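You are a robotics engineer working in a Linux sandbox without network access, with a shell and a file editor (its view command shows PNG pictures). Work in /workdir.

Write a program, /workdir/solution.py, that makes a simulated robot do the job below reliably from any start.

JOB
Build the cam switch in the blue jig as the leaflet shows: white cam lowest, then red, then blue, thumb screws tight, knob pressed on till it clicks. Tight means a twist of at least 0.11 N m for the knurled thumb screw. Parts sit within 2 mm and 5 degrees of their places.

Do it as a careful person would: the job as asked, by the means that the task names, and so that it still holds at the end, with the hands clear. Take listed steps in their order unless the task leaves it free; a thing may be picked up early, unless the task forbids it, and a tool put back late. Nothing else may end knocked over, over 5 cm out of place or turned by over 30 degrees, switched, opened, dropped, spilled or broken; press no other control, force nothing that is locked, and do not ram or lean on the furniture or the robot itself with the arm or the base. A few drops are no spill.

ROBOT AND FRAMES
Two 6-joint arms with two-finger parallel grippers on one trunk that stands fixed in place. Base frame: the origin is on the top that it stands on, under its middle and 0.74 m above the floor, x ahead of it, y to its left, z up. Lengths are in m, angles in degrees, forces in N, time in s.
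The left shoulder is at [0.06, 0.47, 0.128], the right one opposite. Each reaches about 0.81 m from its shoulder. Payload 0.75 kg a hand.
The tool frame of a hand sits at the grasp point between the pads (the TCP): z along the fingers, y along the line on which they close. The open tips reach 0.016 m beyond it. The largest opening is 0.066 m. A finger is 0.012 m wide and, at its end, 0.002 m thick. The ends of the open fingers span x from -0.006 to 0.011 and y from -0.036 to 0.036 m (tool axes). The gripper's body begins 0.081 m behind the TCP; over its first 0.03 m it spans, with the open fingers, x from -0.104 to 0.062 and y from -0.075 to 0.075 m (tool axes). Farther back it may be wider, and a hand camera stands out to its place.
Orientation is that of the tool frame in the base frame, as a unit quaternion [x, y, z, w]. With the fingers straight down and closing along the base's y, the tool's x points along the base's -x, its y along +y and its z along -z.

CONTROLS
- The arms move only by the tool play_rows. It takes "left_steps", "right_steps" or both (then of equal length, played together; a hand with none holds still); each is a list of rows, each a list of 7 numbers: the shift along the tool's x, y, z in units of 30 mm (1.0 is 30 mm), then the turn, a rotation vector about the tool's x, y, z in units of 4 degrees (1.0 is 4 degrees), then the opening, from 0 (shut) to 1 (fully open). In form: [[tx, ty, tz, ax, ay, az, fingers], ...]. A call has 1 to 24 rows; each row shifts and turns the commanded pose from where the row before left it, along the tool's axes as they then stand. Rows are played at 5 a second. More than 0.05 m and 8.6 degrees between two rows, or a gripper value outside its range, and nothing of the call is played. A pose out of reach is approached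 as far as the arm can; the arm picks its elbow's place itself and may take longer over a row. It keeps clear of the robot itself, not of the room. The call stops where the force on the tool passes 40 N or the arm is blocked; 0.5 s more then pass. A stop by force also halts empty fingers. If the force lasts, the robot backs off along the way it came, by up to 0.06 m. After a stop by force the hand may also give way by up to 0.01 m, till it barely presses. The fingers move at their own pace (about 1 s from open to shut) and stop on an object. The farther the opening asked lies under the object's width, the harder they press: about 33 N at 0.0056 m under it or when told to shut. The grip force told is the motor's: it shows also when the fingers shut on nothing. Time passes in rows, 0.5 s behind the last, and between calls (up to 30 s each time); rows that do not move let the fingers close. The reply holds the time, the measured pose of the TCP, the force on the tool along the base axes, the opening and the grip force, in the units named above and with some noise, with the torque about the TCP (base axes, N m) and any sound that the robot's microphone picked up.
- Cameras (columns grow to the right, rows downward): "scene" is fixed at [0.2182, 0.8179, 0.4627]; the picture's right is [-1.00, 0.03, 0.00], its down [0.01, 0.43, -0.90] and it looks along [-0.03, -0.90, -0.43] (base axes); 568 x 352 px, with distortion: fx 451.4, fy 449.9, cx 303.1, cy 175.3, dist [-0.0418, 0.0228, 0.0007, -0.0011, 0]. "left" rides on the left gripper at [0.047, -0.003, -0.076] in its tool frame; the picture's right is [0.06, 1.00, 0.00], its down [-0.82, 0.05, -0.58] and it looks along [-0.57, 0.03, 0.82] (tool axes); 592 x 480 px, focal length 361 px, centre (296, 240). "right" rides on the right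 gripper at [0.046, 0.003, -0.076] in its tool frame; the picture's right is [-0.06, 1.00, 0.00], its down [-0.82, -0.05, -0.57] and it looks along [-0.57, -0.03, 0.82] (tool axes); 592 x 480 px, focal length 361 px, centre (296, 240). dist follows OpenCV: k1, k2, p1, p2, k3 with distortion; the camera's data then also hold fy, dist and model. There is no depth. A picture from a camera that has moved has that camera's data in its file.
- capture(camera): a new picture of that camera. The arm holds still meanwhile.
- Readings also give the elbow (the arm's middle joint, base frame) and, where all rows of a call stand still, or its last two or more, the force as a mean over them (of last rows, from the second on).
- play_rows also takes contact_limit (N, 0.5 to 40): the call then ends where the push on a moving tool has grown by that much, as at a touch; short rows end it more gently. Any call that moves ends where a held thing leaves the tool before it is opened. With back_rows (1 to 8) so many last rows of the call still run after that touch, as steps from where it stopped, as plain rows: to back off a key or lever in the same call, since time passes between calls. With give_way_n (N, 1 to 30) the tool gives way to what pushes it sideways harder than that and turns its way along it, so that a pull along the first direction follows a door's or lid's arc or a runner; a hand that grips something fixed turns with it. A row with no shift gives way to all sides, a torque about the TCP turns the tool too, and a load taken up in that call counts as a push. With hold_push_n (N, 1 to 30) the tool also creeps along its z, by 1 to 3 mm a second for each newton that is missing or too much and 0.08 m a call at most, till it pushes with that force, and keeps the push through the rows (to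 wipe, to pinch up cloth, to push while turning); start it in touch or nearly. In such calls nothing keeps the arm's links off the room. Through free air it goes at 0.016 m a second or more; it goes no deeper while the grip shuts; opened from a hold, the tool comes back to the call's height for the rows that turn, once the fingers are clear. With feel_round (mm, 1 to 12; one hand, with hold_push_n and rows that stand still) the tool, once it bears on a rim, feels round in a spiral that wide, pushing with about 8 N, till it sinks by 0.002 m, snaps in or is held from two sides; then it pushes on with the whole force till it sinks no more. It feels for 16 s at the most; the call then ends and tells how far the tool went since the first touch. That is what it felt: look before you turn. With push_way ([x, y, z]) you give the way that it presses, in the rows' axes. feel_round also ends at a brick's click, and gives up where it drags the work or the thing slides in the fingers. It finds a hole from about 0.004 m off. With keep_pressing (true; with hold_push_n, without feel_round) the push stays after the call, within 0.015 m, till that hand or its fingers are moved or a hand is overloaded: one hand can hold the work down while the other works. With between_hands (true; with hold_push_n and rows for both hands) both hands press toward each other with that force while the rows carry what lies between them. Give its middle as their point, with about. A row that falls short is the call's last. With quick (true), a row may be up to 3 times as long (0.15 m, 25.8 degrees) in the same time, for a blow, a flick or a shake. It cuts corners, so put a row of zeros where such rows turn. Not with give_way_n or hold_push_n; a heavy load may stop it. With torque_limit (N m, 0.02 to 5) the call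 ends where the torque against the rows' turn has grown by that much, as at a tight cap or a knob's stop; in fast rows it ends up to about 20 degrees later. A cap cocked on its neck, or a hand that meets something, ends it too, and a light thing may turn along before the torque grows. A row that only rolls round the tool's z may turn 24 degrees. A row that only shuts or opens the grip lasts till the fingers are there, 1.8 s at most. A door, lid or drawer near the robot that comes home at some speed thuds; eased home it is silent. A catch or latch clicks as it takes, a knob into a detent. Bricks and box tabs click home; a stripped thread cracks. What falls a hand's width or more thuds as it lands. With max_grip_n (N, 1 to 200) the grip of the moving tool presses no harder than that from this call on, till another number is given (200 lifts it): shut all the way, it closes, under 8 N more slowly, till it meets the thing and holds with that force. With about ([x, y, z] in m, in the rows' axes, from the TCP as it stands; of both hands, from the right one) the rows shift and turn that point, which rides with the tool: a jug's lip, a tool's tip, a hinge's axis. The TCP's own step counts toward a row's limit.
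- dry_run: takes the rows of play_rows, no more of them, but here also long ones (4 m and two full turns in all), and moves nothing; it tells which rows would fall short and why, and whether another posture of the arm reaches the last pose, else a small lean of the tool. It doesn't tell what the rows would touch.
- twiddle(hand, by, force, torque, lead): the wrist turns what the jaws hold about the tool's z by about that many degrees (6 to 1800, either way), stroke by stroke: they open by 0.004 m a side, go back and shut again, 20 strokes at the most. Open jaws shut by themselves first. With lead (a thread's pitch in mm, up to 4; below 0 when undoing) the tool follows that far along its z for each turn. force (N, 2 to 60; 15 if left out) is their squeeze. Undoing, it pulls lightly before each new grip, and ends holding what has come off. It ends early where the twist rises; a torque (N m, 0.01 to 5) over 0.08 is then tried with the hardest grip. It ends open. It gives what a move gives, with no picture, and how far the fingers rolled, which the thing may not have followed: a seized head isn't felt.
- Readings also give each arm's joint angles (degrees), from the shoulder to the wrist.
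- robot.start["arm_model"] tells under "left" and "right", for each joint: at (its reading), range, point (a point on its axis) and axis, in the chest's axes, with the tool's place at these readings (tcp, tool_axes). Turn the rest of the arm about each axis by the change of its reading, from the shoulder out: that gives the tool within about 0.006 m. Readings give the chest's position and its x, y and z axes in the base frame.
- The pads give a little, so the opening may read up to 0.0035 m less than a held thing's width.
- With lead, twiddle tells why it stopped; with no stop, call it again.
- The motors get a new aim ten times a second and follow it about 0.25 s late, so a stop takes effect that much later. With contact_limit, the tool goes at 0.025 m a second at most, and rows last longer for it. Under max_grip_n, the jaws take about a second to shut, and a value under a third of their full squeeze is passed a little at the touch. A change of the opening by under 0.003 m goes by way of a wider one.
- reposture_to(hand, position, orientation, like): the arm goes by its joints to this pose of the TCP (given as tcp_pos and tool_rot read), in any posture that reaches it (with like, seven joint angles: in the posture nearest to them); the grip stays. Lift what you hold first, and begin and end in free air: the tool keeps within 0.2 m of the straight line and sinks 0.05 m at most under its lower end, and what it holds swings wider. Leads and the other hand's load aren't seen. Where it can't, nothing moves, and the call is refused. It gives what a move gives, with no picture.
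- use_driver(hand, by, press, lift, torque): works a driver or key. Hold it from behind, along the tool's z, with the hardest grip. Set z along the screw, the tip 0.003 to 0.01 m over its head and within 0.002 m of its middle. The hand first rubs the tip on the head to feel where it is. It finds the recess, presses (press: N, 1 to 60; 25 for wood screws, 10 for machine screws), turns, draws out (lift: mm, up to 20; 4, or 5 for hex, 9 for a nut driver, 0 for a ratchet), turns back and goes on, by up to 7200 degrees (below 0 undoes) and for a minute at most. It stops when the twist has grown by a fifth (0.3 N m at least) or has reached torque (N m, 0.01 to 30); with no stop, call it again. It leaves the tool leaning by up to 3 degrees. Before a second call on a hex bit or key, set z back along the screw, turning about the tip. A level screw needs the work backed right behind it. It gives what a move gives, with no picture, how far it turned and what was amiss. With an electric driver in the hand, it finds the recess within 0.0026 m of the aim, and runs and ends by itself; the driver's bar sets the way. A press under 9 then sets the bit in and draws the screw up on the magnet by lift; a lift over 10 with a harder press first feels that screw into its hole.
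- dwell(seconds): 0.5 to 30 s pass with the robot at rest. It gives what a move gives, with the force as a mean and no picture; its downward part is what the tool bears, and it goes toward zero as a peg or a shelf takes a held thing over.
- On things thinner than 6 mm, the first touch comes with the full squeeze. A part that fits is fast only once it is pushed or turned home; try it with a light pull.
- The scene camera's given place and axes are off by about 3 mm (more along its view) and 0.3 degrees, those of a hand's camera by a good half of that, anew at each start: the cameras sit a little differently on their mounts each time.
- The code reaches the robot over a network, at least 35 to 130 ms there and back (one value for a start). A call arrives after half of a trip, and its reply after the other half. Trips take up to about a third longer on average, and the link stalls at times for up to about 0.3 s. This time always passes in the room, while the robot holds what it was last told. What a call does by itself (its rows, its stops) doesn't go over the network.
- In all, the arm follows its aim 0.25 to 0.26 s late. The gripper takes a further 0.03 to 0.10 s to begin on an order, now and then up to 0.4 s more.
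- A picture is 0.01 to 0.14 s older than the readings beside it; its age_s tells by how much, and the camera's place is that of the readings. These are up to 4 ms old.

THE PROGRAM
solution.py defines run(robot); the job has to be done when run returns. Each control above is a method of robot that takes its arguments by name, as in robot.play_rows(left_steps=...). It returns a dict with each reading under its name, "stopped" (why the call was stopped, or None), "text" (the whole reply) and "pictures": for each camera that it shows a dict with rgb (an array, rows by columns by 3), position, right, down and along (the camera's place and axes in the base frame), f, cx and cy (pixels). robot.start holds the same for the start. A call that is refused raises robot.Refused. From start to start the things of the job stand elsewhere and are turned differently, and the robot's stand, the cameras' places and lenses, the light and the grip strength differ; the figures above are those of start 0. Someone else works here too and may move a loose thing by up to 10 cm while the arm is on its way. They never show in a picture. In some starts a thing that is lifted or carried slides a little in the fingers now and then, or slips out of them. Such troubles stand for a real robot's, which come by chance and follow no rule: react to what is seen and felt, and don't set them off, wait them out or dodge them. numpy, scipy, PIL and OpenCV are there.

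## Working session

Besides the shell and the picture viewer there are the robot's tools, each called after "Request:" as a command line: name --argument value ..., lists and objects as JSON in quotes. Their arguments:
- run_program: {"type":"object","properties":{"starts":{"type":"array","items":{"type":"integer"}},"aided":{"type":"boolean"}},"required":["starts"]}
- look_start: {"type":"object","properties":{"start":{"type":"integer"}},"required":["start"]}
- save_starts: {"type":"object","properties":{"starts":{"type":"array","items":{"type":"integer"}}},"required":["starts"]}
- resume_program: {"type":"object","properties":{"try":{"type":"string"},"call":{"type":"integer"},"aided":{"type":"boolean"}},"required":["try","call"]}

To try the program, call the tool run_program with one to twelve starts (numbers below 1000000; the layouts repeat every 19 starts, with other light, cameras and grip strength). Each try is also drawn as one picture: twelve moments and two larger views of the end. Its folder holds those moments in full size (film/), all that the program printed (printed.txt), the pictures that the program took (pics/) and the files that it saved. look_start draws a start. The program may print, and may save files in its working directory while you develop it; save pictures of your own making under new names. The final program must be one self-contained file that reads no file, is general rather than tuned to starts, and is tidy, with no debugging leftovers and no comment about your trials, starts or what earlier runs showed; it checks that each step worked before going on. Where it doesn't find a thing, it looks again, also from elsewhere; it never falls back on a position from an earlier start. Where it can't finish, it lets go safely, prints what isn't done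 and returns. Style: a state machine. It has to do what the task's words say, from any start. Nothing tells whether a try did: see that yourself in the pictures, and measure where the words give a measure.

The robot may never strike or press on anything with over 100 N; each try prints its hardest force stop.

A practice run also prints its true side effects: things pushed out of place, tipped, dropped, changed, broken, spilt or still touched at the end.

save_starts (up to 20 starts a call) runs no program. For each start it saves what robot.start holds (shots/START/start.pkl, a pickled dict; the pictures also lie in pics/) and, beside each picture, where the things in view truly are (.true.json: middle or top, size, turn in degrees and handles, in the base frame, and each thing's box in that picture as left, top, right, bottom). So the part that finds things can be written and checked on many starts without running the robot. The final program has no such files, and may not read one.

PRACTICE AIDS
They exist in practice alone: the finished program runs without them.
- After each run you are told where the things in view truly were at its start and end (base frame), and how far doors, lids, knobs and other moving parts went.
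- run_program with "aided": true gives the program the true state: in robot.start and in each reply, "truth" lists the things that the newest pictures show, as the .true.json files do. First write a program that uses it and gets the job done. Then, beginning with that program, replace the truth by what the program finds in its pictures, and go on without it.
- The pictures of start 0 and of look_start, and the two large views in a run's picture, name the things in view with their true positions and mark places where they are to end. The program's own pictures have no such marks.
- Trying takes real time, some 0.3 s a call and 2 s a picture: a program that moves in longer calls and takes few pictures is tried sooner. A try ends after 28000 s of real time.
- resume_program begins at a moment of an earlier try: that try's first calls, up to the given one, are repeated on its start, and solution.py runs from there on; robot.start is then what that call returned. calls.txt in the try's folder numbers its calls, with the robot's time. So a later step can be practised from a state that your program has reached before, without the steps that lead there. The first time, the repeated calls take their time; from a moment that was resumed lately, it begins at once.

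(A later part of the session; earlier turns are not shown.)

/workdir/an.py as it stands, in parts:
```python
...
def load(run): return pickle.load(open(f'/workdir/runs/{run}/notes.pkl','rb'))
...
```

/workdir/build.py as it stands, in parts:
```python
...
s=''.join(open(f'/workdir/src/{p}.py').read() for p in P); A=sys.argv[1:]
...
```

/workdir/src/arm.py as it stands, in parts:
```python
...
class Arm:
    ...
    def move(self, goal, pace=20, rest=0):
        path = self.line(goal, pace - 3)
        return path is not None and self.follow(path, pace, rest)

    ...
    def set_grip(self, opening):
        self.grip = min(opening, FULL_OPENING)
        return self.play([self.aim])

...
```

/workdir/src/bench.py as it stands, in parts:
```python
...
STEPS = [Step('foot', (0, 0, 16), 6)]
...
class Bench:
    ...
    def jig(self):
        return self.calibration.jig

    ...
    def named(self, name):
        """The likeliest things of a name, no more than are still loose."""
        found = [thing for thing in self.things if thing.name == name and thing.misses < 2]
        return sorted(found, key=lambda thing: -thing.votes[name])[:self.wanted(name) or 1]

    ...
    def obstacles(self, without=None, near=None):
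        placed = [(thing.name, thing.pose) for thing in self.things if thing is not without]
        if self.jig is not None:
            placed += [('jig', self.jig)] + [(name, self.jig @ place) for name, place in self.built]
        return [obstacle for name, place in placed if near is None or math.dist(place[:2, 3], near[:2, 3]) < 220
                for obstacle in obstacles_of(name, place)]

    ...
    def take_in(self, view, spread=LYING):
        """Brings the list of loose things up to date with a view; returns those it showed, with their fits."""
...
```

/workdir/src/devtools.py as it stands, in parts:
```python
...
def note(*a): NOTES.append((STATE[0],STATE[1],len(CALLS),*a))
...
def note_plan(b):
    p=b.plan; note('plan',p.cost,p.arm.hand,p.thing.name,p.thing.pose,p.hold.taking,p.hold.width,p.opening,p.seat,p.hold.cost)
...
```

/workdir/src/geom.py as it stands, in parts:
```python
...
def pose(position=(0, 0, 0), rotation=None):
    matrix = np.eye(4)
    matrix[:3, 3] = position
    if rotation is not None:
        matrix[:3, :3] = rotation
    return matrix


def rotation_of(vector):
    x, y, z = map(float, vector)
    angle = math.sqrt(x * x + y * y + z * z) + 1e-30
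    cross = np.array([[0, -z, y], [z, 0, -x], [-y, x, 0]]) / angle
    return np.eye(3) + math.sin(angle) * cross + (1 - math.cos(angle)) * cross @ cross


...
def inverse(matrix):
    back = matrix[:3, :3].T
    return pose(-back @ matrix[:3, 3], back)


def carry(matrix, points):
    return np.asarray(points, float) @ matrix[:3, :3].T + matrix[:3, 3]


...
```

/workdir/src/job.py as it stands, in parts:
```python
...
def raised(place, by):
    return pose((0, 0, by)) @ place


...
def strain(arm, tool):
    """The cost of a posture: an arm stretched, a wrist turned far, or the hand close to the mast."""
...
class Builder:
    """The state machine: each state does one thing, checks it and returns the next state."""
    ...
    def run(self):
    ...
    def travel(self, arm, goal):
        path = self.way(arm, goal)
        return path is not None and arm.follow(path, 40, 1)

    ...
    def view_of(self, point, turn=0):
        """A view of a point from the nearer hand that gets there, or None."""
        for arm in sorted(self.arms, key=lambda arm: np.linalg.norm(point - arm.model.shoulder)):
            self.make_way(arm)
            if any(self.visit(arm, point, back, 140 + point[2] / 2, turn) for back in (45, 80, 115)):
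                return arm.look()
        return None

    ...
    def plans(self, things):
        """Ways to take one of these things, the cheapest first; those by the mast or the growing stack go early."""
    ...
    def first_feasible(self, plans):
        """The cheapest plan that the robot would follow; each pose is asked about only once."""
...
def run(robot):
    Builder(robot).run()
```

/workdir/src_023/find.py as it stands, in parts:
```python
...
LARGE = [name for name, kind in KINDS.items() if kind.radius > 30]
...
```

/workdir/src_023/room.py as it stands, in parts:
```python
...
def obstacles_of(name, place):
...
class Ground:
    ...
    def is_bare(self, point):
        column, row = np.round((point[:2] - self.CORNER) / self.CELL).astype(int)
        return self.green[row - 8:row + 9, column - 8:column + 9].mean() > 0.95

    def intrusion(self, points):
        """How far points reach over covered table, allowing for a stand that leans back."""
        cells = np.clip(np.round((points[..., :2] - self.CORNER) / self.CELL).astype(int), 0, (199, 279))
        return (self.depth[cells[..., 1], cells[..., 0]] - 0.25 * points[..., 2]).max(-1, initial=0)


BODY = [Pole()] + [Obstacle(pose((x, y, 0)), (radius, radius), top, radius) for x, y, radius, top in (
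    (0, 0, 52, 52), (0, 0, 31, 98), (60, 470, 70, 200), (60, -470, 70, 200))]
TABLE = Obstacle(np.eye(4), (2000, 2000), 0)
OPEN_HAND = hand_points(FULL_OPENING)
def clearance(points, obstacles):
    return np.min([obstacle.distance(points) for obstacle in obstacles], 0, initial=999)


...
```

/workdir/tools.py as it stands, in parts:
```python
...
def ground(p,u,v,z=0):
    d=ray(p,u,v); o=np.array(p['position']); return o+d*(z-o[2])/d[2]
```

```bash
cd /workdir && export OMP_NUM_THREADS=1 && cat > _a.py <<'E'
import pickle,glob,numpy as np
for f in sorted(glob.glob('runs/0[12]*/notes.pkl')):
    try: N,C=pickle.load(open(f,'rb'))
    except Exception as e: continue
    for k,c in enumerate(C):
        r=c[2]
        if r and r.get('stopped') and 'torque' not in r['stopped'] and 'force' not in r['stopped'][:40]:
            st=[n for n in N if n[2]<=k][-1]
            h='left' if 'left_steps' in c[1] else 'right'
            prev=[x[2] for x in C[:k] if x[2] and 'left_tcp_pos' in x[2]][-1]
            print(f.split('/')[1],k,st[0],st[1],r['stopped'][:90],np.round(prev[h+'_tcp_pos'],3),np.round(r[h+'_tcp_pos'],3),r.get('heard'),round(r['time']))
E
python _a.py
```

```text
016_start16 5 survey 0 stopped in row 6 (left hand): the arm was blocked (hand on the other arm); the commanded p [0.272 0.169 0.189] [0.197 0.203 0.184] None 8
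017_start16 5 survey 0 stopped in row 6 (left hand): the arm was blocked (hand on the other arm); the commanded p [0.272 0.169 0.189] [0.194 0.204 0.185] None 7
018_start0 207 bring 5 stopped in row 11 (right hand): the held thing left the tool; the commanded pose is now th [ 0.174 -0.183  0.05 ] [ 0.126 -0.06   0.096] None 336
018_start16 5 survey 0 stopped in row 6 (left hand): the arm was blocked (hand on the other arm); the commanded p [0.272 0.169 0.189] [0.198 0.203 0.185] None 7
018_start3 627 tighten 16 the arm has no room for the strokes [ 0.212 -0.004  0.13 ] [ 0.211 -0.006  0.129] None 914
018_start3 628 tighten 16 the arm has no room for the strokes [ 0.211 -0.006  0.129] [ 0.212 -0.006  0.129] None 935
018_start3 630 tighten 16 the arm has no room for the strokes [ 0.212 -0.007  0.128] [ 0.212 -0.004  0.129] None 1025
018_start5 699 tighten 17 the grip shut on nothing [ 0.163 -0.003  0.136] [ 0.172 -0.006  0.136] None 1294
018_start5 700 tighten 17 the jaws are shut, and hold nothing [ 0.172 -0.006  0.136] [ 0.171 -0.006  0.137] None 1296
018_start5 701 tighten 17 the jaws are shut, and hold nothing [ 0.171 -0.006  0.137] [ 0.17  -0.006  0.137] None 1298
018_start5 702 tighten 17 the jaws are shut, and hold nothing [ 0.17  -0.006  0.137] [ 0.17  -0.007  0.137] None 1300
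019_start5 334 tighten 17 stopped in row 2 (right hand): the held thing left the tool; the commanded pose is now the [ 0.169 -0.002  0.136] [ 0.174 -0.003  0.136] None 1341
021_start0 781 tighten 16 stopped in row 11 (left hand): the held thing left the tool; the commanded pose is now the [0.098 0.    0.131] [0.099 0.003 0.135] None 1344
021_start10 803 tighten 16 stopped in row 7 (right hand): the held thing left the tool; the commanded pose is now the [ 0.211 -0.006  0.133] [ 0.209 -0.006  0.135] None 1432
022_start20 765 tighten 16 stopped in row 12 (left hand): the held thing left the tool; the commanded pose is now the [0.088 0.005 0.138] [0.094 0.005 0.138] None 1035
022_start20 782 tighten 16 stopped in row 7 (left hand): the held thing left the tool; the commanded pose is now the  [0.087 0.002 0.14 ] [0.082 0.004 0.14 ] None 1068
022_start20 788 tighten 16 stopped in row 10 (left hand): the held thing left the tool; the commanded pose is now the [0.086 0.003 0.138] [0.085 0.004 0.14 ] None 1078
022_start20 794 tighten 16 stopped in row 10 (left hand): the held thing left the tool; the commanded pose is now the [0.088 0.003 0.138] [0.085 0.005 0.14 ] None 1086
022_start20 800 tighten 16 stopped in row 9 (left hand): the held thing left the tool; the commanded pose is now the  [0.087 0.003 0.14 ] [0.084 0.004 0.14 ] None 1094
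022_start20 806 tighten 16 stopped in row 9 (left hand): the held thing left the tool; the commanded pose is now the  [0.086 0.003 0.14 ] [0.085 0.004 0.14 ] None 1103
022_start20 953 tighten 17 stopped in row 15 (left hand): the held thing left the tool; the commanded pose is now the [ 0.13 -0.04  0.14] [ 0.137 -0.041  0.142] None 1292
022_start20 959 tighten 17 stopped in row 8 (left hand): the held thing left the tool; the commanded pose is now the  [ 0.128 -0.04   0.137] [ 0.127 -0.039  0.138] None 1301
022_start20 970 tighten 17 stopped in row 11 (left hand): the held thing left the tool; the commanded pose is now the [ 0.128 -0.039  0.139] [ 0.128 -0.038  0.139] None 1323
022_start20 982 tighten 17 stopped in row 10 (left hand): the held thing left the tool; the commanded pose is now the [ 0.127 -0.04   0.134] [ 0.123 -0.039  0.134] None 1341
022_start20 988 tighten 17 stopped in row 16 (left hand): the held thing left the tool; the commanded pose is now the [ 0.127 -0.04   0.137] [ 0.135 -0.037  0.138] None 1352
022_start20 1139 tighten 17 stopped in row 24 (left hand): the held thing left the tool; the commanded pose is now the [ 0.129 -0.04   0.137] [ 0.139 -0.041  0.141] None 1478
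022_start21 666 tighten 16 stopped in row 7 (left hand): the held thing left the tool; the commanded pose is now the  [0.102 0.001 0.14 ] [0.103 0.001 0.139] None 910
022_start21 672 tighten 16 stopped in row 4 (left hand): the held thing left the tool; the commanded pose is now the  [0.103 0.003 0.134] [0.108 0.002 0.136] None 916
022_start21 756 tighten 16 stopped in row 8 (left hand): the held thing left the tool; the commanded pose is now the  [0.088 0.003 0.14 ] [0.085 0.006 0.141] None 1037
022_start21 761 tighten 16 stopped in row 1 (left hand): the held thing left the tool; the commanded pose is now the  [0.087 0.005 0.14 ] [0.079 0.004 0.14 ] None 1043
022_start21 921 tighten 17 stopped in row 15 (left hand): the held thing left the tool; the commanded pose is now the [ 0.132 -0.038  0.139] [ 0.141 -0.04   0.142] None 1251
022_start21 927 tighten 17 stopped in row 15 (left hand): the held thing left the tool; the commanded pose is now the [ 0.132 -0.037  0.137] [ 0.143 -0.037  0.141] None 1262
022_start21 933 tighten 17 stopped in row 15 (left hand): the held thing left the tool; the commanded pose is now the [ 0.133 -0.036  0.14 ] [ 0.142 -0.038  0.143] None 1274
022_start21 939 tighten 17 stopped in row 18 (left hand): the held thing left the tool; the commanded pose is now the [ 0.133 -0.036  0.14 ] [ 0.141 -0.034  0.14 ] None 1288
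022_start21 945 tighten 17 stopped in row 18 (left hand): the held thing left the tool; the commanded pose is now the [ 0.132 -0.037  0.138] [ 0.142 -0.033  0.139] None 1300
022_start21 951 tighten 17 stopped in row 14 (left hand): the held thing left the tool; the commanded pose is now the [ 0.129 -0.038  0.135] [ 0.134 -0.034  0.135] None 1312
022_start23 864 tighten 17 stopped in row 15 (left hand): the held thing left the tool; the commanded pose is now the [ 0.13  -0.044  0.137] [ 0.138 -0.045  0.139] None 1188
022_start23 875 tighten 17 stopped in row 15 (left hand): the held thing left the tool; the commanded pose is now the [ 0.13  -0.045  0.139] [ 0.135 -0.046  0.141] None 1210
022_start23 881 tighten 17 stopped in row 15 (left hand): the held thing left the tool; the commanded pose is now the [ 0.132 -0.045  0.138] [ 0.136 -0.046  0.14 ] None 1223
022_start23 887 tighten 17 stopped in row 21 (left hand): the held thing left the tool; the commanded pose is now the [ 0.132 -0.044  0.137] [ 0.139 -0.043  0.138] None 1237
022_start23 894 tighten 17 stopped in row 2 (left hand): the held thing left the tool; the commanded pose is now the  [ 0.136 -0.046  0.137] [ 0.135 -0.047  0.14 ] None 1253
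022_start24 690 tighten 16 stopped in row 8 (right hand): the held thing left the tool; the commanded pose is now the [ 0.21  -0.047  0.135] [ 0.21  -0.05   0.136] None 972
022_start24 701 tighten 16 stopped in row 7 (right hand): the held thing left the tool; the commanded pose is now the [ 0.208 -0.047  0.139] [ 0.213 -0.049  0.139] None 989
022_start24 713 tighten 16 stopped in row 12 (right hand): the held thing left the tool; the commanded pose is now th [ 0.208 -0.045  0.137] [ 0.207 -0.047  0.138] None 1013
022_start24 719 tighten 16 stopped in row 10 (right hand): the held thing left the tool; the commanded pose is now th [ 0.208 -0.046  0.136] [ 0.207 -0.047  0.137] None 1022
022_start24 856 tighten 17 stopped in row 15 (right hand): the held thing left the tool; the commanded pose is now th [ 0.165 -0.003  0.136] [ 0.156 -0.     0.136] None 1204
022_start24 862 tighten 17 stopped in row 15 (right hand): the held thing left the tool; the commanded pose is now th [ 0.164 -0.004  0.134] [0.158 0.    0.137] None 1215
022_start24 868 tighten 17 stopped in row 13 (right hand): the held thing left the tool; the commanded pose is now th [ 0.163 -0.003  0.135] [ 0.155 -0.001  0.136] None 1226
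022_start24 874 tighten 17 stopped in row 17 (right hand): the held thing left the tool; the commanded pose is now th [ 0.166 -0.004  0.134] [ 0.156 -0.003  0.135] None 1238
022_start24 880 tighten 17 stopped in row 20 (right hand): the held thing left the tool; the commanded pose is now th [ 0.165 -0.004  0.132] [ 0.154 -0.002  0.134] None 1251
022_start24 886 tighten 17 stopped in row 19 (right hand): the held thing left the tool; the commanded pose is now th [ 0.165 -0.004  0.133] [ 0.154 -0.003  0.134] None 1264
022_start26 708 tighten 16 stopped in row 9 (left hand): the held thing left the tool; the commanded pose is now the  [ 0.081 -0.006  0.138] [ 0.087 -0.005  0.138] None 945
022_start26 714 tighten 16 stopped in row 8 (left hand): the held thing left the tool; the commanded pose is now the  [ 0.081 -0.005  0.136] [ 0.086 -0.003  0.139] None 953
022_start26 720 tighten 16 stopped in row 8 (left hand): the held thing left the tool; the commanded pose is now the  [ 0.08  -0.005  0.136] [ 0.086 -0.004  0.138] None 962
022_start26 726 tighten 16 stopped in row 9 (left hand): the held thing left the tool; the commanded pose is now the  [ 0.081 -0.006  0.136] [ 0.087 -0.003  0.138] None 970
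022_start26 732 tighten 16 stopped in row 11 (left hand): the held thing left the tool; the commanded pose is now the [ 0.081 -0.006  0.136] [ 0.082 -0.003  0.138] None 980
022_start26 738 tighten 16 stopped in row 6 (left hand): the held thing left the tool; the commanded pose is now the  [ 0.08  -0.006  0.138] [ 0.075 -0.004  0.138] None 987
022_start26 744 tighten 16 stopped in row 4 (left hand): the held thing left the tool; the commanded pose is now the  [ 0.08  -0.005  0.136] [ 0.073 -0.004  0.137] None 994
022_start26 750 tighten 16 stopped in row 8 (left hand): the held thing left the tool; the commanded pose is now the  [ 0.08  -0.005  0.134] [ 0.076 -0.004  0.137] None 1001
022_start26 756 tighten 16 stopped in row 5 (left hand): the held thing left the tool; the commanded pose is now the  [ 0.08  -0.005  0.136] [ 0.072 -0.004  0.137] None 1008
022_start26 762 tighten 16 stopped in row 4 (left hand): the held thing left the tool; the commanded pose is now the  [ 0.08  -0.005  0.135] [ 0.072 -0.003  0.136] None 1014
022_start26 768 tighten 16 stopped in row 7 (left hand): the held thing left the tool; the commanded pose is now the  [ 0.08  -0.005  0.133] [ 0.075 -0.004  0.137] None 1021
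022_start26 774 tighten 16 stopped in row 4 (left hand): the held thing left the tool; the commanded pose is now the  [ 0.08  -0.005  0.136] [ 0.073 -0.004  0.136] None 1028
022_start26 780 tighten 16 stopped in row 6 (left hand): the held thing left the tool; the commanded pose is now the  [ 0.079 -0.005  0.134] [ 0.074 -0.004  0.137] None 1035
022_start26 913 tighten 17 stopped in row 6 (left hand): the held thing left the tool; the commanded pose is now the  [ 0.125 -0.048  0.141] [ 0.116 -0.049  0.141] None 1201
022_start26 924 tighten 17 stopped in row 15 (left hand): the held thing left the tool; the commanded pose is now the [ 0.124 -0.048  0.136] [ 0.135 -0.047  0.138] None 1221
022_start26 930 tighten 17 stopped in row 15 (left hand): the held thing left the tool; the commanded pose is now the [ 0.125 -0.047  0.135] [ 0.135 -0.048  0.138] None 1234
022_start26 936 tighten 17 stopped in row 24 (left hand): the held thing left the tool; the commanded pose is now the [ 0.125 -0.047  0.134] [ 0.135 -0.045  0.137] None 1250
022_start26 942 tighten 17 stopped in row 24 (left hand): the held thing left the tool; the commanded pose is now the [ 0.125 -0.047  0.135] [ 0.136 -0.046  0.136] None 1266
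022_start26 949 tighten 17 stopped in row 2 (left hand): the held thing left the tool; the commanded pose is now the  [ 0.131 -0.048  0.135] [ 0.135 -0.047  0.138] None 1282
022_start27 5 survey 0 stopped in row 6 (left hand): the arm was blocked (hand on the other arm); the commanded p [0.27  0.168 0.187] [0.186 0.201 0.187] None 8
022_start27 674 tighten 16 stopped in row 9 (left hand): the held thing left the tool; the commanded pose is now the  [ 0.091 -0.003  0.143] [ 0.084 -0.003  0.144] None 918
022_start27 685 tighten 16 stopped in row 11 (left hand): the held thing left the tool; the commanded pose is now the [ 0.091 -0.002  0.143] [ 0.083 -0.002  0.143] None 936
022_start27 696 tighten 16 stopped in row 16 (left hand): the held thing left the tool; the commanded pose is now the [ 0.091 -0.002  0.143] [ 0.087 -0.002  0.144] None 957
022_start27 702 tighten 16 stopped in row 16 (left hand): the held thing left the tool; the commanded pose is now the [ 0.091 -0.002  0.142] [ 0.086 -0.001  0.144] None 967
022_start27 873 tighten 17 stopped in row 15 (left hand): the held thing left the tool; the commanded pose is now the [ 0.132 -0.044  0.144] [ 0.14  -0.045  0.145] None 1183
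022_start27 879 tighten 17 stopped in row 15 (left hand): the held thing left the tool; the commanded pose is now the [ 0.134 -0.043  0.139] [ 0.142 -0.044  0.142] None 1194
022_start27 885 tighten 17 stopped in row 15 (left hand): the held thing left the tool; the commanded pose is now the [ 0.133 -0.043  0.14 ] [ 0.143 -0.043  0.142] None 1206
022_start27 891 tighten 17 stopped in row 15 (left hand): the held thing left the tool; the commanded pose is now the [ 0.134 -0.043  0.138] [ 0.139 -0.044  0.143] None 1218
022_start27 897 tighten 17 stopped in row 22 (left hand): the held thing left the tool; the commanded pose is now the [ 0.133 -0.044  0.141] [ 0.14  -0.043  0.142] None 1233
022_start27 903 tighten 17 stopped in row 22 (left hand): the held thing left the tool; the commanded pose is now the [ 0.133 -0.043  0.138] [ 0.143 -0.043  0.141] None 1247
022_start27 909 tighten 17 stopped in row 21 (left hand): the held thing left the tool; the commanded pose is now the [ 0.133 -0.044  0.138] [ 0.142 -0.042  0.14 ] None 1262
022_start30 690 tighten 16 stopped in row 7 (right hand): the held thing left the tool; the commanded pose is now the [0.208 0.002 0.138] [ 0.215 -0.002  0.14 ] None 968
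022_start30 717 tighten 16 stopped in row 23 (right hand): the held thing left the tool; the commanded pose is now th [0.207 0.002 0.137] [0.198 0.006 0.138] None 1015
022_start30 723 tighten 16 stopped in row 12 (right hand): the held thing left the tool; the commanded pose is now th [0.209 0.002 0.135] [ 0.205 -0.     0.14 ] None 1024
022_start32 803 tighten 16 stopped in row 13 (right hand): the held thing left the tool; the commanded pose is now th [0.213 0.042 0.142] [0.204 0.046 0.141] None 1060
022_start32 809 tighten 16 stopped in row 7 (right hand): the held thing left the tool; the commanded pose is now the [0.214 0.043 0.14 ] [0.215 0.042 0.141] None 1069
022_start32 815 tighten 16 stopped in row 4 (right hand): the held thing left the tool; the commanded pose is now the [0.216 0.042 0.14 ] [0.219 0.04  0.14 ] None 1076
022_start32 821 tighten 16 stopped in row 4 (right hand): the held thing left the tool; the commanded pose is now the [0.216 0.042 0.138] [0.219 0.04  0.139] None 1083
022_start32 827 tighten 16 stopped in row 10 (right hand): the held thing left the tool; the commanded pose is now th [0.216 0.043 0.136] [0.213 0.042 0.139] None 1090
022_start32 833 tighten 16 stopped in row 16 (right hand): the held thing left the tool; the commanded pose is now th [0.213 0.043 0.135] [0.211 0.044 0.138] None 1103
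022_start32 839 tighten 16 stopped in row 12 (right hand): the held thing left the tool; the commanded pose is now th [0.214 0.043 0.134] [0.212 0.042 0.14 ] None 1114
022_start32 845 tighten 16 stopped in row 3 (right hand): the held thing left the tool; the commanded pose is now the [0.214 0.042 0.14 ] [0.221 0.041 0.14 ] None 1121
022_start32 851 tighten 16 stopped in row 5 (right hand): the held thing left the tool; the commanded pose is now the [0.217 0.042 0.136] [0.221 0.04  0.139] None 1128
022_start32 857 tighten 16 stopped in row 9 (right hand): the held thing left the tool; the commanded pose is now the [0.216 0.042 0.134] [0.216 0.04  0.139] None 1136
022_start32 862 tighten 16 stopped in row 1 (right hand): the held thing left the tool; the commanded pose is now the [0.216 0.042 0.139] [0.221 0.041 0.138] None 1142
022_start32 1031 tighten 17 stopped in row 14 (left hand): the held thing left the tool; the commanded pose is now the [0.176 0.092 0.136] [0.183 0.095 0.137] None 1357
022_start32 1058 tighten 17 stopped in row 9 (left hand): the held thing left the tool; the commanded pose is now the  [0.178 0.092 0.139] [0.172 0.092 0.14 ] None 1413
022_start32 1064 tighten 17 stopped in row 7 (left hand): the held thing left the tool; the commanded pose is now the  [0.178 0.092 0.139] [0.174 0.092 0.138] None 1420
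022_start34 691 tighten 16 stopped in row 11 (left hand): the held thing left the tool; the commanded pose is now the [ 0.082 -0.011  0.137] [ 0.082 -0.01   0.139] None 968
022_start35 806 tighten 16 stopped in row 20 (left hand): the held thing left the tool; the commanded pose is now the [0.085 0.002 0.139] [0.088 0.004 0.141] None 1272
022_start35 947 tighten 17 stopped in row 15 (left hand): the held thing left the tool; the commanded pose is now the [ 0.128 -0.04   0.144] [ 0.134 -0.042  0.146] None 1471
022_start36 112 lift 2 stopped in row 5 (left hand): the held thing left the tool; the commanded pose is now the  [0.047 0.074 0.017] [0.047 0.073 0.029] None 220
023_start38 529 bring 14 stopped in row 9 (left hand): the held thing left the tool; the commanded pose is now the  [0.298 0.272 0.075] [0.267 0.145 0.07 ] None 718
023_start38 888 tighten 18 stopped in row 6 (left hand): the held thing left the tool; the commanded pose is now the  [ 0.139 -0.04   0.134] [ 0.147 -0.038  0.134] None 1173
023_start38 1082 tighten 18 stopped in row 6 (left hand): the held thing left the tool; the commanded pose is now the  [ 0.139 -0.04   0.136] [ 0.149 -0.038  0.137] None 1386
023_start42 881 tighten 18 stopped in row 16 (left hand): the held thing left the tool; the commanded pose is now the [ 0.129 -0.042  0.136] [ 0.135 -0.041  0.136] None 1164
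023_start42 896 tighten 18 stopped in row 6 (left hand): the held thing left the tool; the commanded pose is now the  [ 0.13  -0.044  0.137] [ 0.139 -0.041  0.137] None 1182
023_start42 1087 tighten 18 stopped in row 6 (left hand): the held thing left the tool; the commanded pose is now the  [ 0.13  -0.044  0.137] [ 0.14  -0.042  0.138] None 1383
023_start42 1098 tighten 18 stopped in row 7 (left hand): the held thing left the tool; the commanded pose is now the  [ 0.13  -0.044  0.136] [ 0.14  -0.043  0.136] None 1398
023_start44 848 tighten 18 stopped in row 7 (left hand): the held thing left the tool; the commanded pose is now the  [ 0.134 -0.038  0.14 ] [ 0.14  -0.035  0.14 ] None 1151
023_start46 535 bring 15 stopped in row 11 (right hand): the held thing left the tool; the commanded pose is now th [-0.018 -0.283  0.047] [ 0.022 -0.126  0.128] None 707
023_start46 836 tighten 18 stopped in row 6 (left hand): the held thing left the tool; the commanded pose is now the  [ 0.131 -0.041  0.139] [ 0.137 -0.04   0.14 ] None 1089
023_start46 890 tighten 18 stopped in row 4 (left hand): the held thing left the tool; the commanded pose is now the  [ 0.133 -0.045  0.144] [ 0.134 -0.046  0.145] None 1131
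023_start47 556 lift 15 stopped in row 5 (right hand): the held thing left the tool; the commanded pose is now the [-0.001 -0.272  0.021] [-0.003 -0.27   0.048] None 773
023_start47 874 tighten 18 stopped in row 6 (left hand): the held thing left the tool; the commanded pose is now the  [ 0.127 -0.038  0.144] [ 0.137 -0.036  0.144] None 1177
023_start49 794 tighten 18 stopped in row 3 (right hand): the held thing left the tool; the commanded pose is now the [0.164 0.042 0.141] [0.16  0.041 0.141] None 1075
023_start49 917 tighten 18 stopped in row 4 (right hand): the held thing left the tool; the commanded pose is now the [0.165 0.044 0.143] [0.165 0.044 0.144] None 1159
023_start49 933 tighten 18 stopped in row 6 (right hand): the held thing left the tool; the commanded pose is now the [0.164 0.044 0.142] [0.164 0.043 0.144] None 1178
023_start49 1037 tighten 18 stopped in row 4 (right hand): the held thing left the tool; the commanded pose is now the [ 0.206 -0.     0.14 ] [ 0.202 -0.001  0.14 ] None 1299
023_start49 1043 tighten 18 stopped in row 5 (right hand): the held thing left the tool; the commanded pose is now the [0.206 0.    0.141] [ 0.202 -0.001  0.141] None 1306
023_start49 1049 tighten 18 stopped in row 6 (right hand): the held thing left the tool; the commanded pose is now the [0.206 0.    0.137] [ 0.2   -0.     0.138] None 1314
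023_start49 1067 tighten 18 stopped in row 6 (right hand): the held thing left the tool; the commanded pose is now the [0.206 0.    0.132] [0.198 0.001 0.133] None 1337
023_start49 1185 tighten 18 stopped in row 7 (right hand): the held thing left the tool; the commanded pose is now the [0.165 0.044 0.143] [0.165 0.044 0.144] None 1441
023_start50 942 tighten 18 stopped in row 6 (right hand): the held thing left the tool; the commanded pose is now the [ 0.219 -0.012  0.136] [ 0.213 -0.011  0.136] None 1216
023_start50 953 tighten 18 stopped in row 6 (right hand): the held thing left the tool; the commanded pose is now the [ 0.218 -0.012  0.134] [ 0.214 -0.012  0.135] None 1230
023_start50 974 tighten 18 stopped in row 5 (right hand): the held thing left the tool; the commanded pose is now the [ 0.219 -0.012  0.135] [ 0.216 -0.013  0.135] None 1257
023_start50 1039 tighten 18 stopped in row 5 (right hand): the held thing left the tool; the commanded pose is now the [0.178 0.029 0.135] [0.179 0.028 0.135] None 1312
023_start52 873 tighten 18 stopped in row 6 (left hand): the held thing left the tool; the commanded pose is now the  [ 0.13  -0.036  0.141] [ 0.135 -0.036  0.14 ] None 1141
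023_start52 899 tighten 18 stopped in row 6 (left hand): the held thing left the tool; the commanded pose is now the  [ 0.131 -0.038  0.142] [ 0.136 -0.038  0.141] None 1175
023_start53 830 tighten 18 stopped in row 6 (left hand): the held thing left the tool; the commanded pose is now the  [ 0.124 -0.051  0.138] [ 0.121 -0.049  0.139] None 1096
023_start53 903 tighten 18 stopped in row 6 (left hand): the held thing left the tool; the commanded pose is now the  [ 0.127 -0.054  0.14 ] [ 0.127 -0.055  0.141] None 1165
023_start53 1045 tighten 18 stopped in row 6 (left hand): the held thing left the tool; the commanded pose is now the  [ 0.083 -0.01   0.139] [ 0.086 -0.008  0.14 ] None 1318
023_start55 556 bring 14 stopped in row 13 (left hand): the held thing left the tool; the commanded pose is now the [0.244 0.266 0.076] [0.196 0.066 0.144] None 782
```

```bash
cd /workdir && export OMP_NUM_THREADS=1 && cat > dropx.py <<'E'
class Dropper(Builder):
    forced=None; tries=0; todo=None
    @property
    def step(self): return self.forced or STEPS[len(self.bench.built)]
    def choose(self):
        if self.todo is None:
            self.rng=np.random.default_rng(int(abs(self.bench.jig[1,3])*1000))
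            self.K=int(self.rng.choice([1,2,2,2,3]))
            rest=list(self.rng.permutation(['white cam','red cam','blue cam','star wheel','knob','dial ring','plate','deck','housing']))
            self.todo=list(self.rng.permutation(['bridge','bridge','bridge','screw','screw']+rest[:6]))
        if len(self.bench.built)<self.K and self.forced is None: return Builder.choose(self)
        self.tries+=1
        if self.forced is None or self.tries>2:
            if not self.todo: return self.finish
            name=self.todo.pop(); self.forced=[s for s in STEPS if s.name==name][-1]; self.tries=1
        plan=self.first_feasible(p for p in self.plans(self.bench.named(self.forced.name)) if not p.hold.makeshift)
        if plan is None: self.forced=None; self.K=0; return self.choose
        self.plan,self.hitches=plan,0; note_plan(self)
        return self.approach
    def bring(self):
        if self.forced is None: return Builder.bring(self)
        arm,B,R,name=self.plan.arm,self.bench,self.rng,self.forced.name
        mode='stack' if len(self.todo) in (0,5) else R.choice(['table','table','part']) if name not in LARGE else 'part'
        for k in range(60):
            if mode=='stack': p=B.jig[:3,3]+np.r_[R.uniform(-22,22,2),0]; p[2]=max(o.top for n,q in B.built for o in obstacles_of(n,q))+18
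            elif mode=='part':
                t=R.choice([t for t in B.things if t.name not in('holder','screw')]); p=t.pose[:3,3]+np.r_[R.uniform(-25,25,2),R.uniform(50,80)]
            else:
                p=np.array([R.uniform(60,300),R.uniform(-300,300),R.uniform(50,90)])
                if not B.ground.is_bare(p) or clearance(p[None]*(1,1,0),B.obstacles()+BODY)<35: continue
            a=R.uniform(0,6.3); tip=rotation_of(np.array([np.cos(a),np.sin(a),0])*(R.uniform(0.6,1.2) if mode=='table' and name!='screw' else R.uniform(0,0.2)))
            tool=pose(p,tip@rotation_of(Z*R.uniform(0,6.3)))@inverse(self.held)
            pts=carry(tool,OPEN_HAND)
            if strain(arm,tool)<15 and clearance(pts,B.obstacles()+[TABLE])>14 and B.ground.intrusion(pts)<1 and self.travel(arm,tool): break
        else: mode='none'
        self.last_seen=(arm.tool()@self.held)[:3,3]; arm.set_grip(66); self.held=None
        arm.move(raised(arm.tool(),35),15,3); out=[]
        for turn in (0,55,-55):
            v=self.view_of(self.last_seen*(1,1,0) if mode!='stack' else self.last_seen*(1,1,0.6),turn)
            if v is not None:
                if not out: before=[(t.name,t.pose,dict(t.votes)) for t in B.things]
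                B.take_in(v); out.append(v.number)
        if out: note('drop',name,mode,self.last_seen,out,before,[(t.name,t.pose,dict(t.votes)) for t in B.things],B.jig,list(B.built))
        self.forced=None; self.K=0; self.failed=[]
        return self.choose
def _run(robot): Dropper(robot).run()
E
python build.py 99 "$(cat dropx.py)"
```

```text
2162 lines
```

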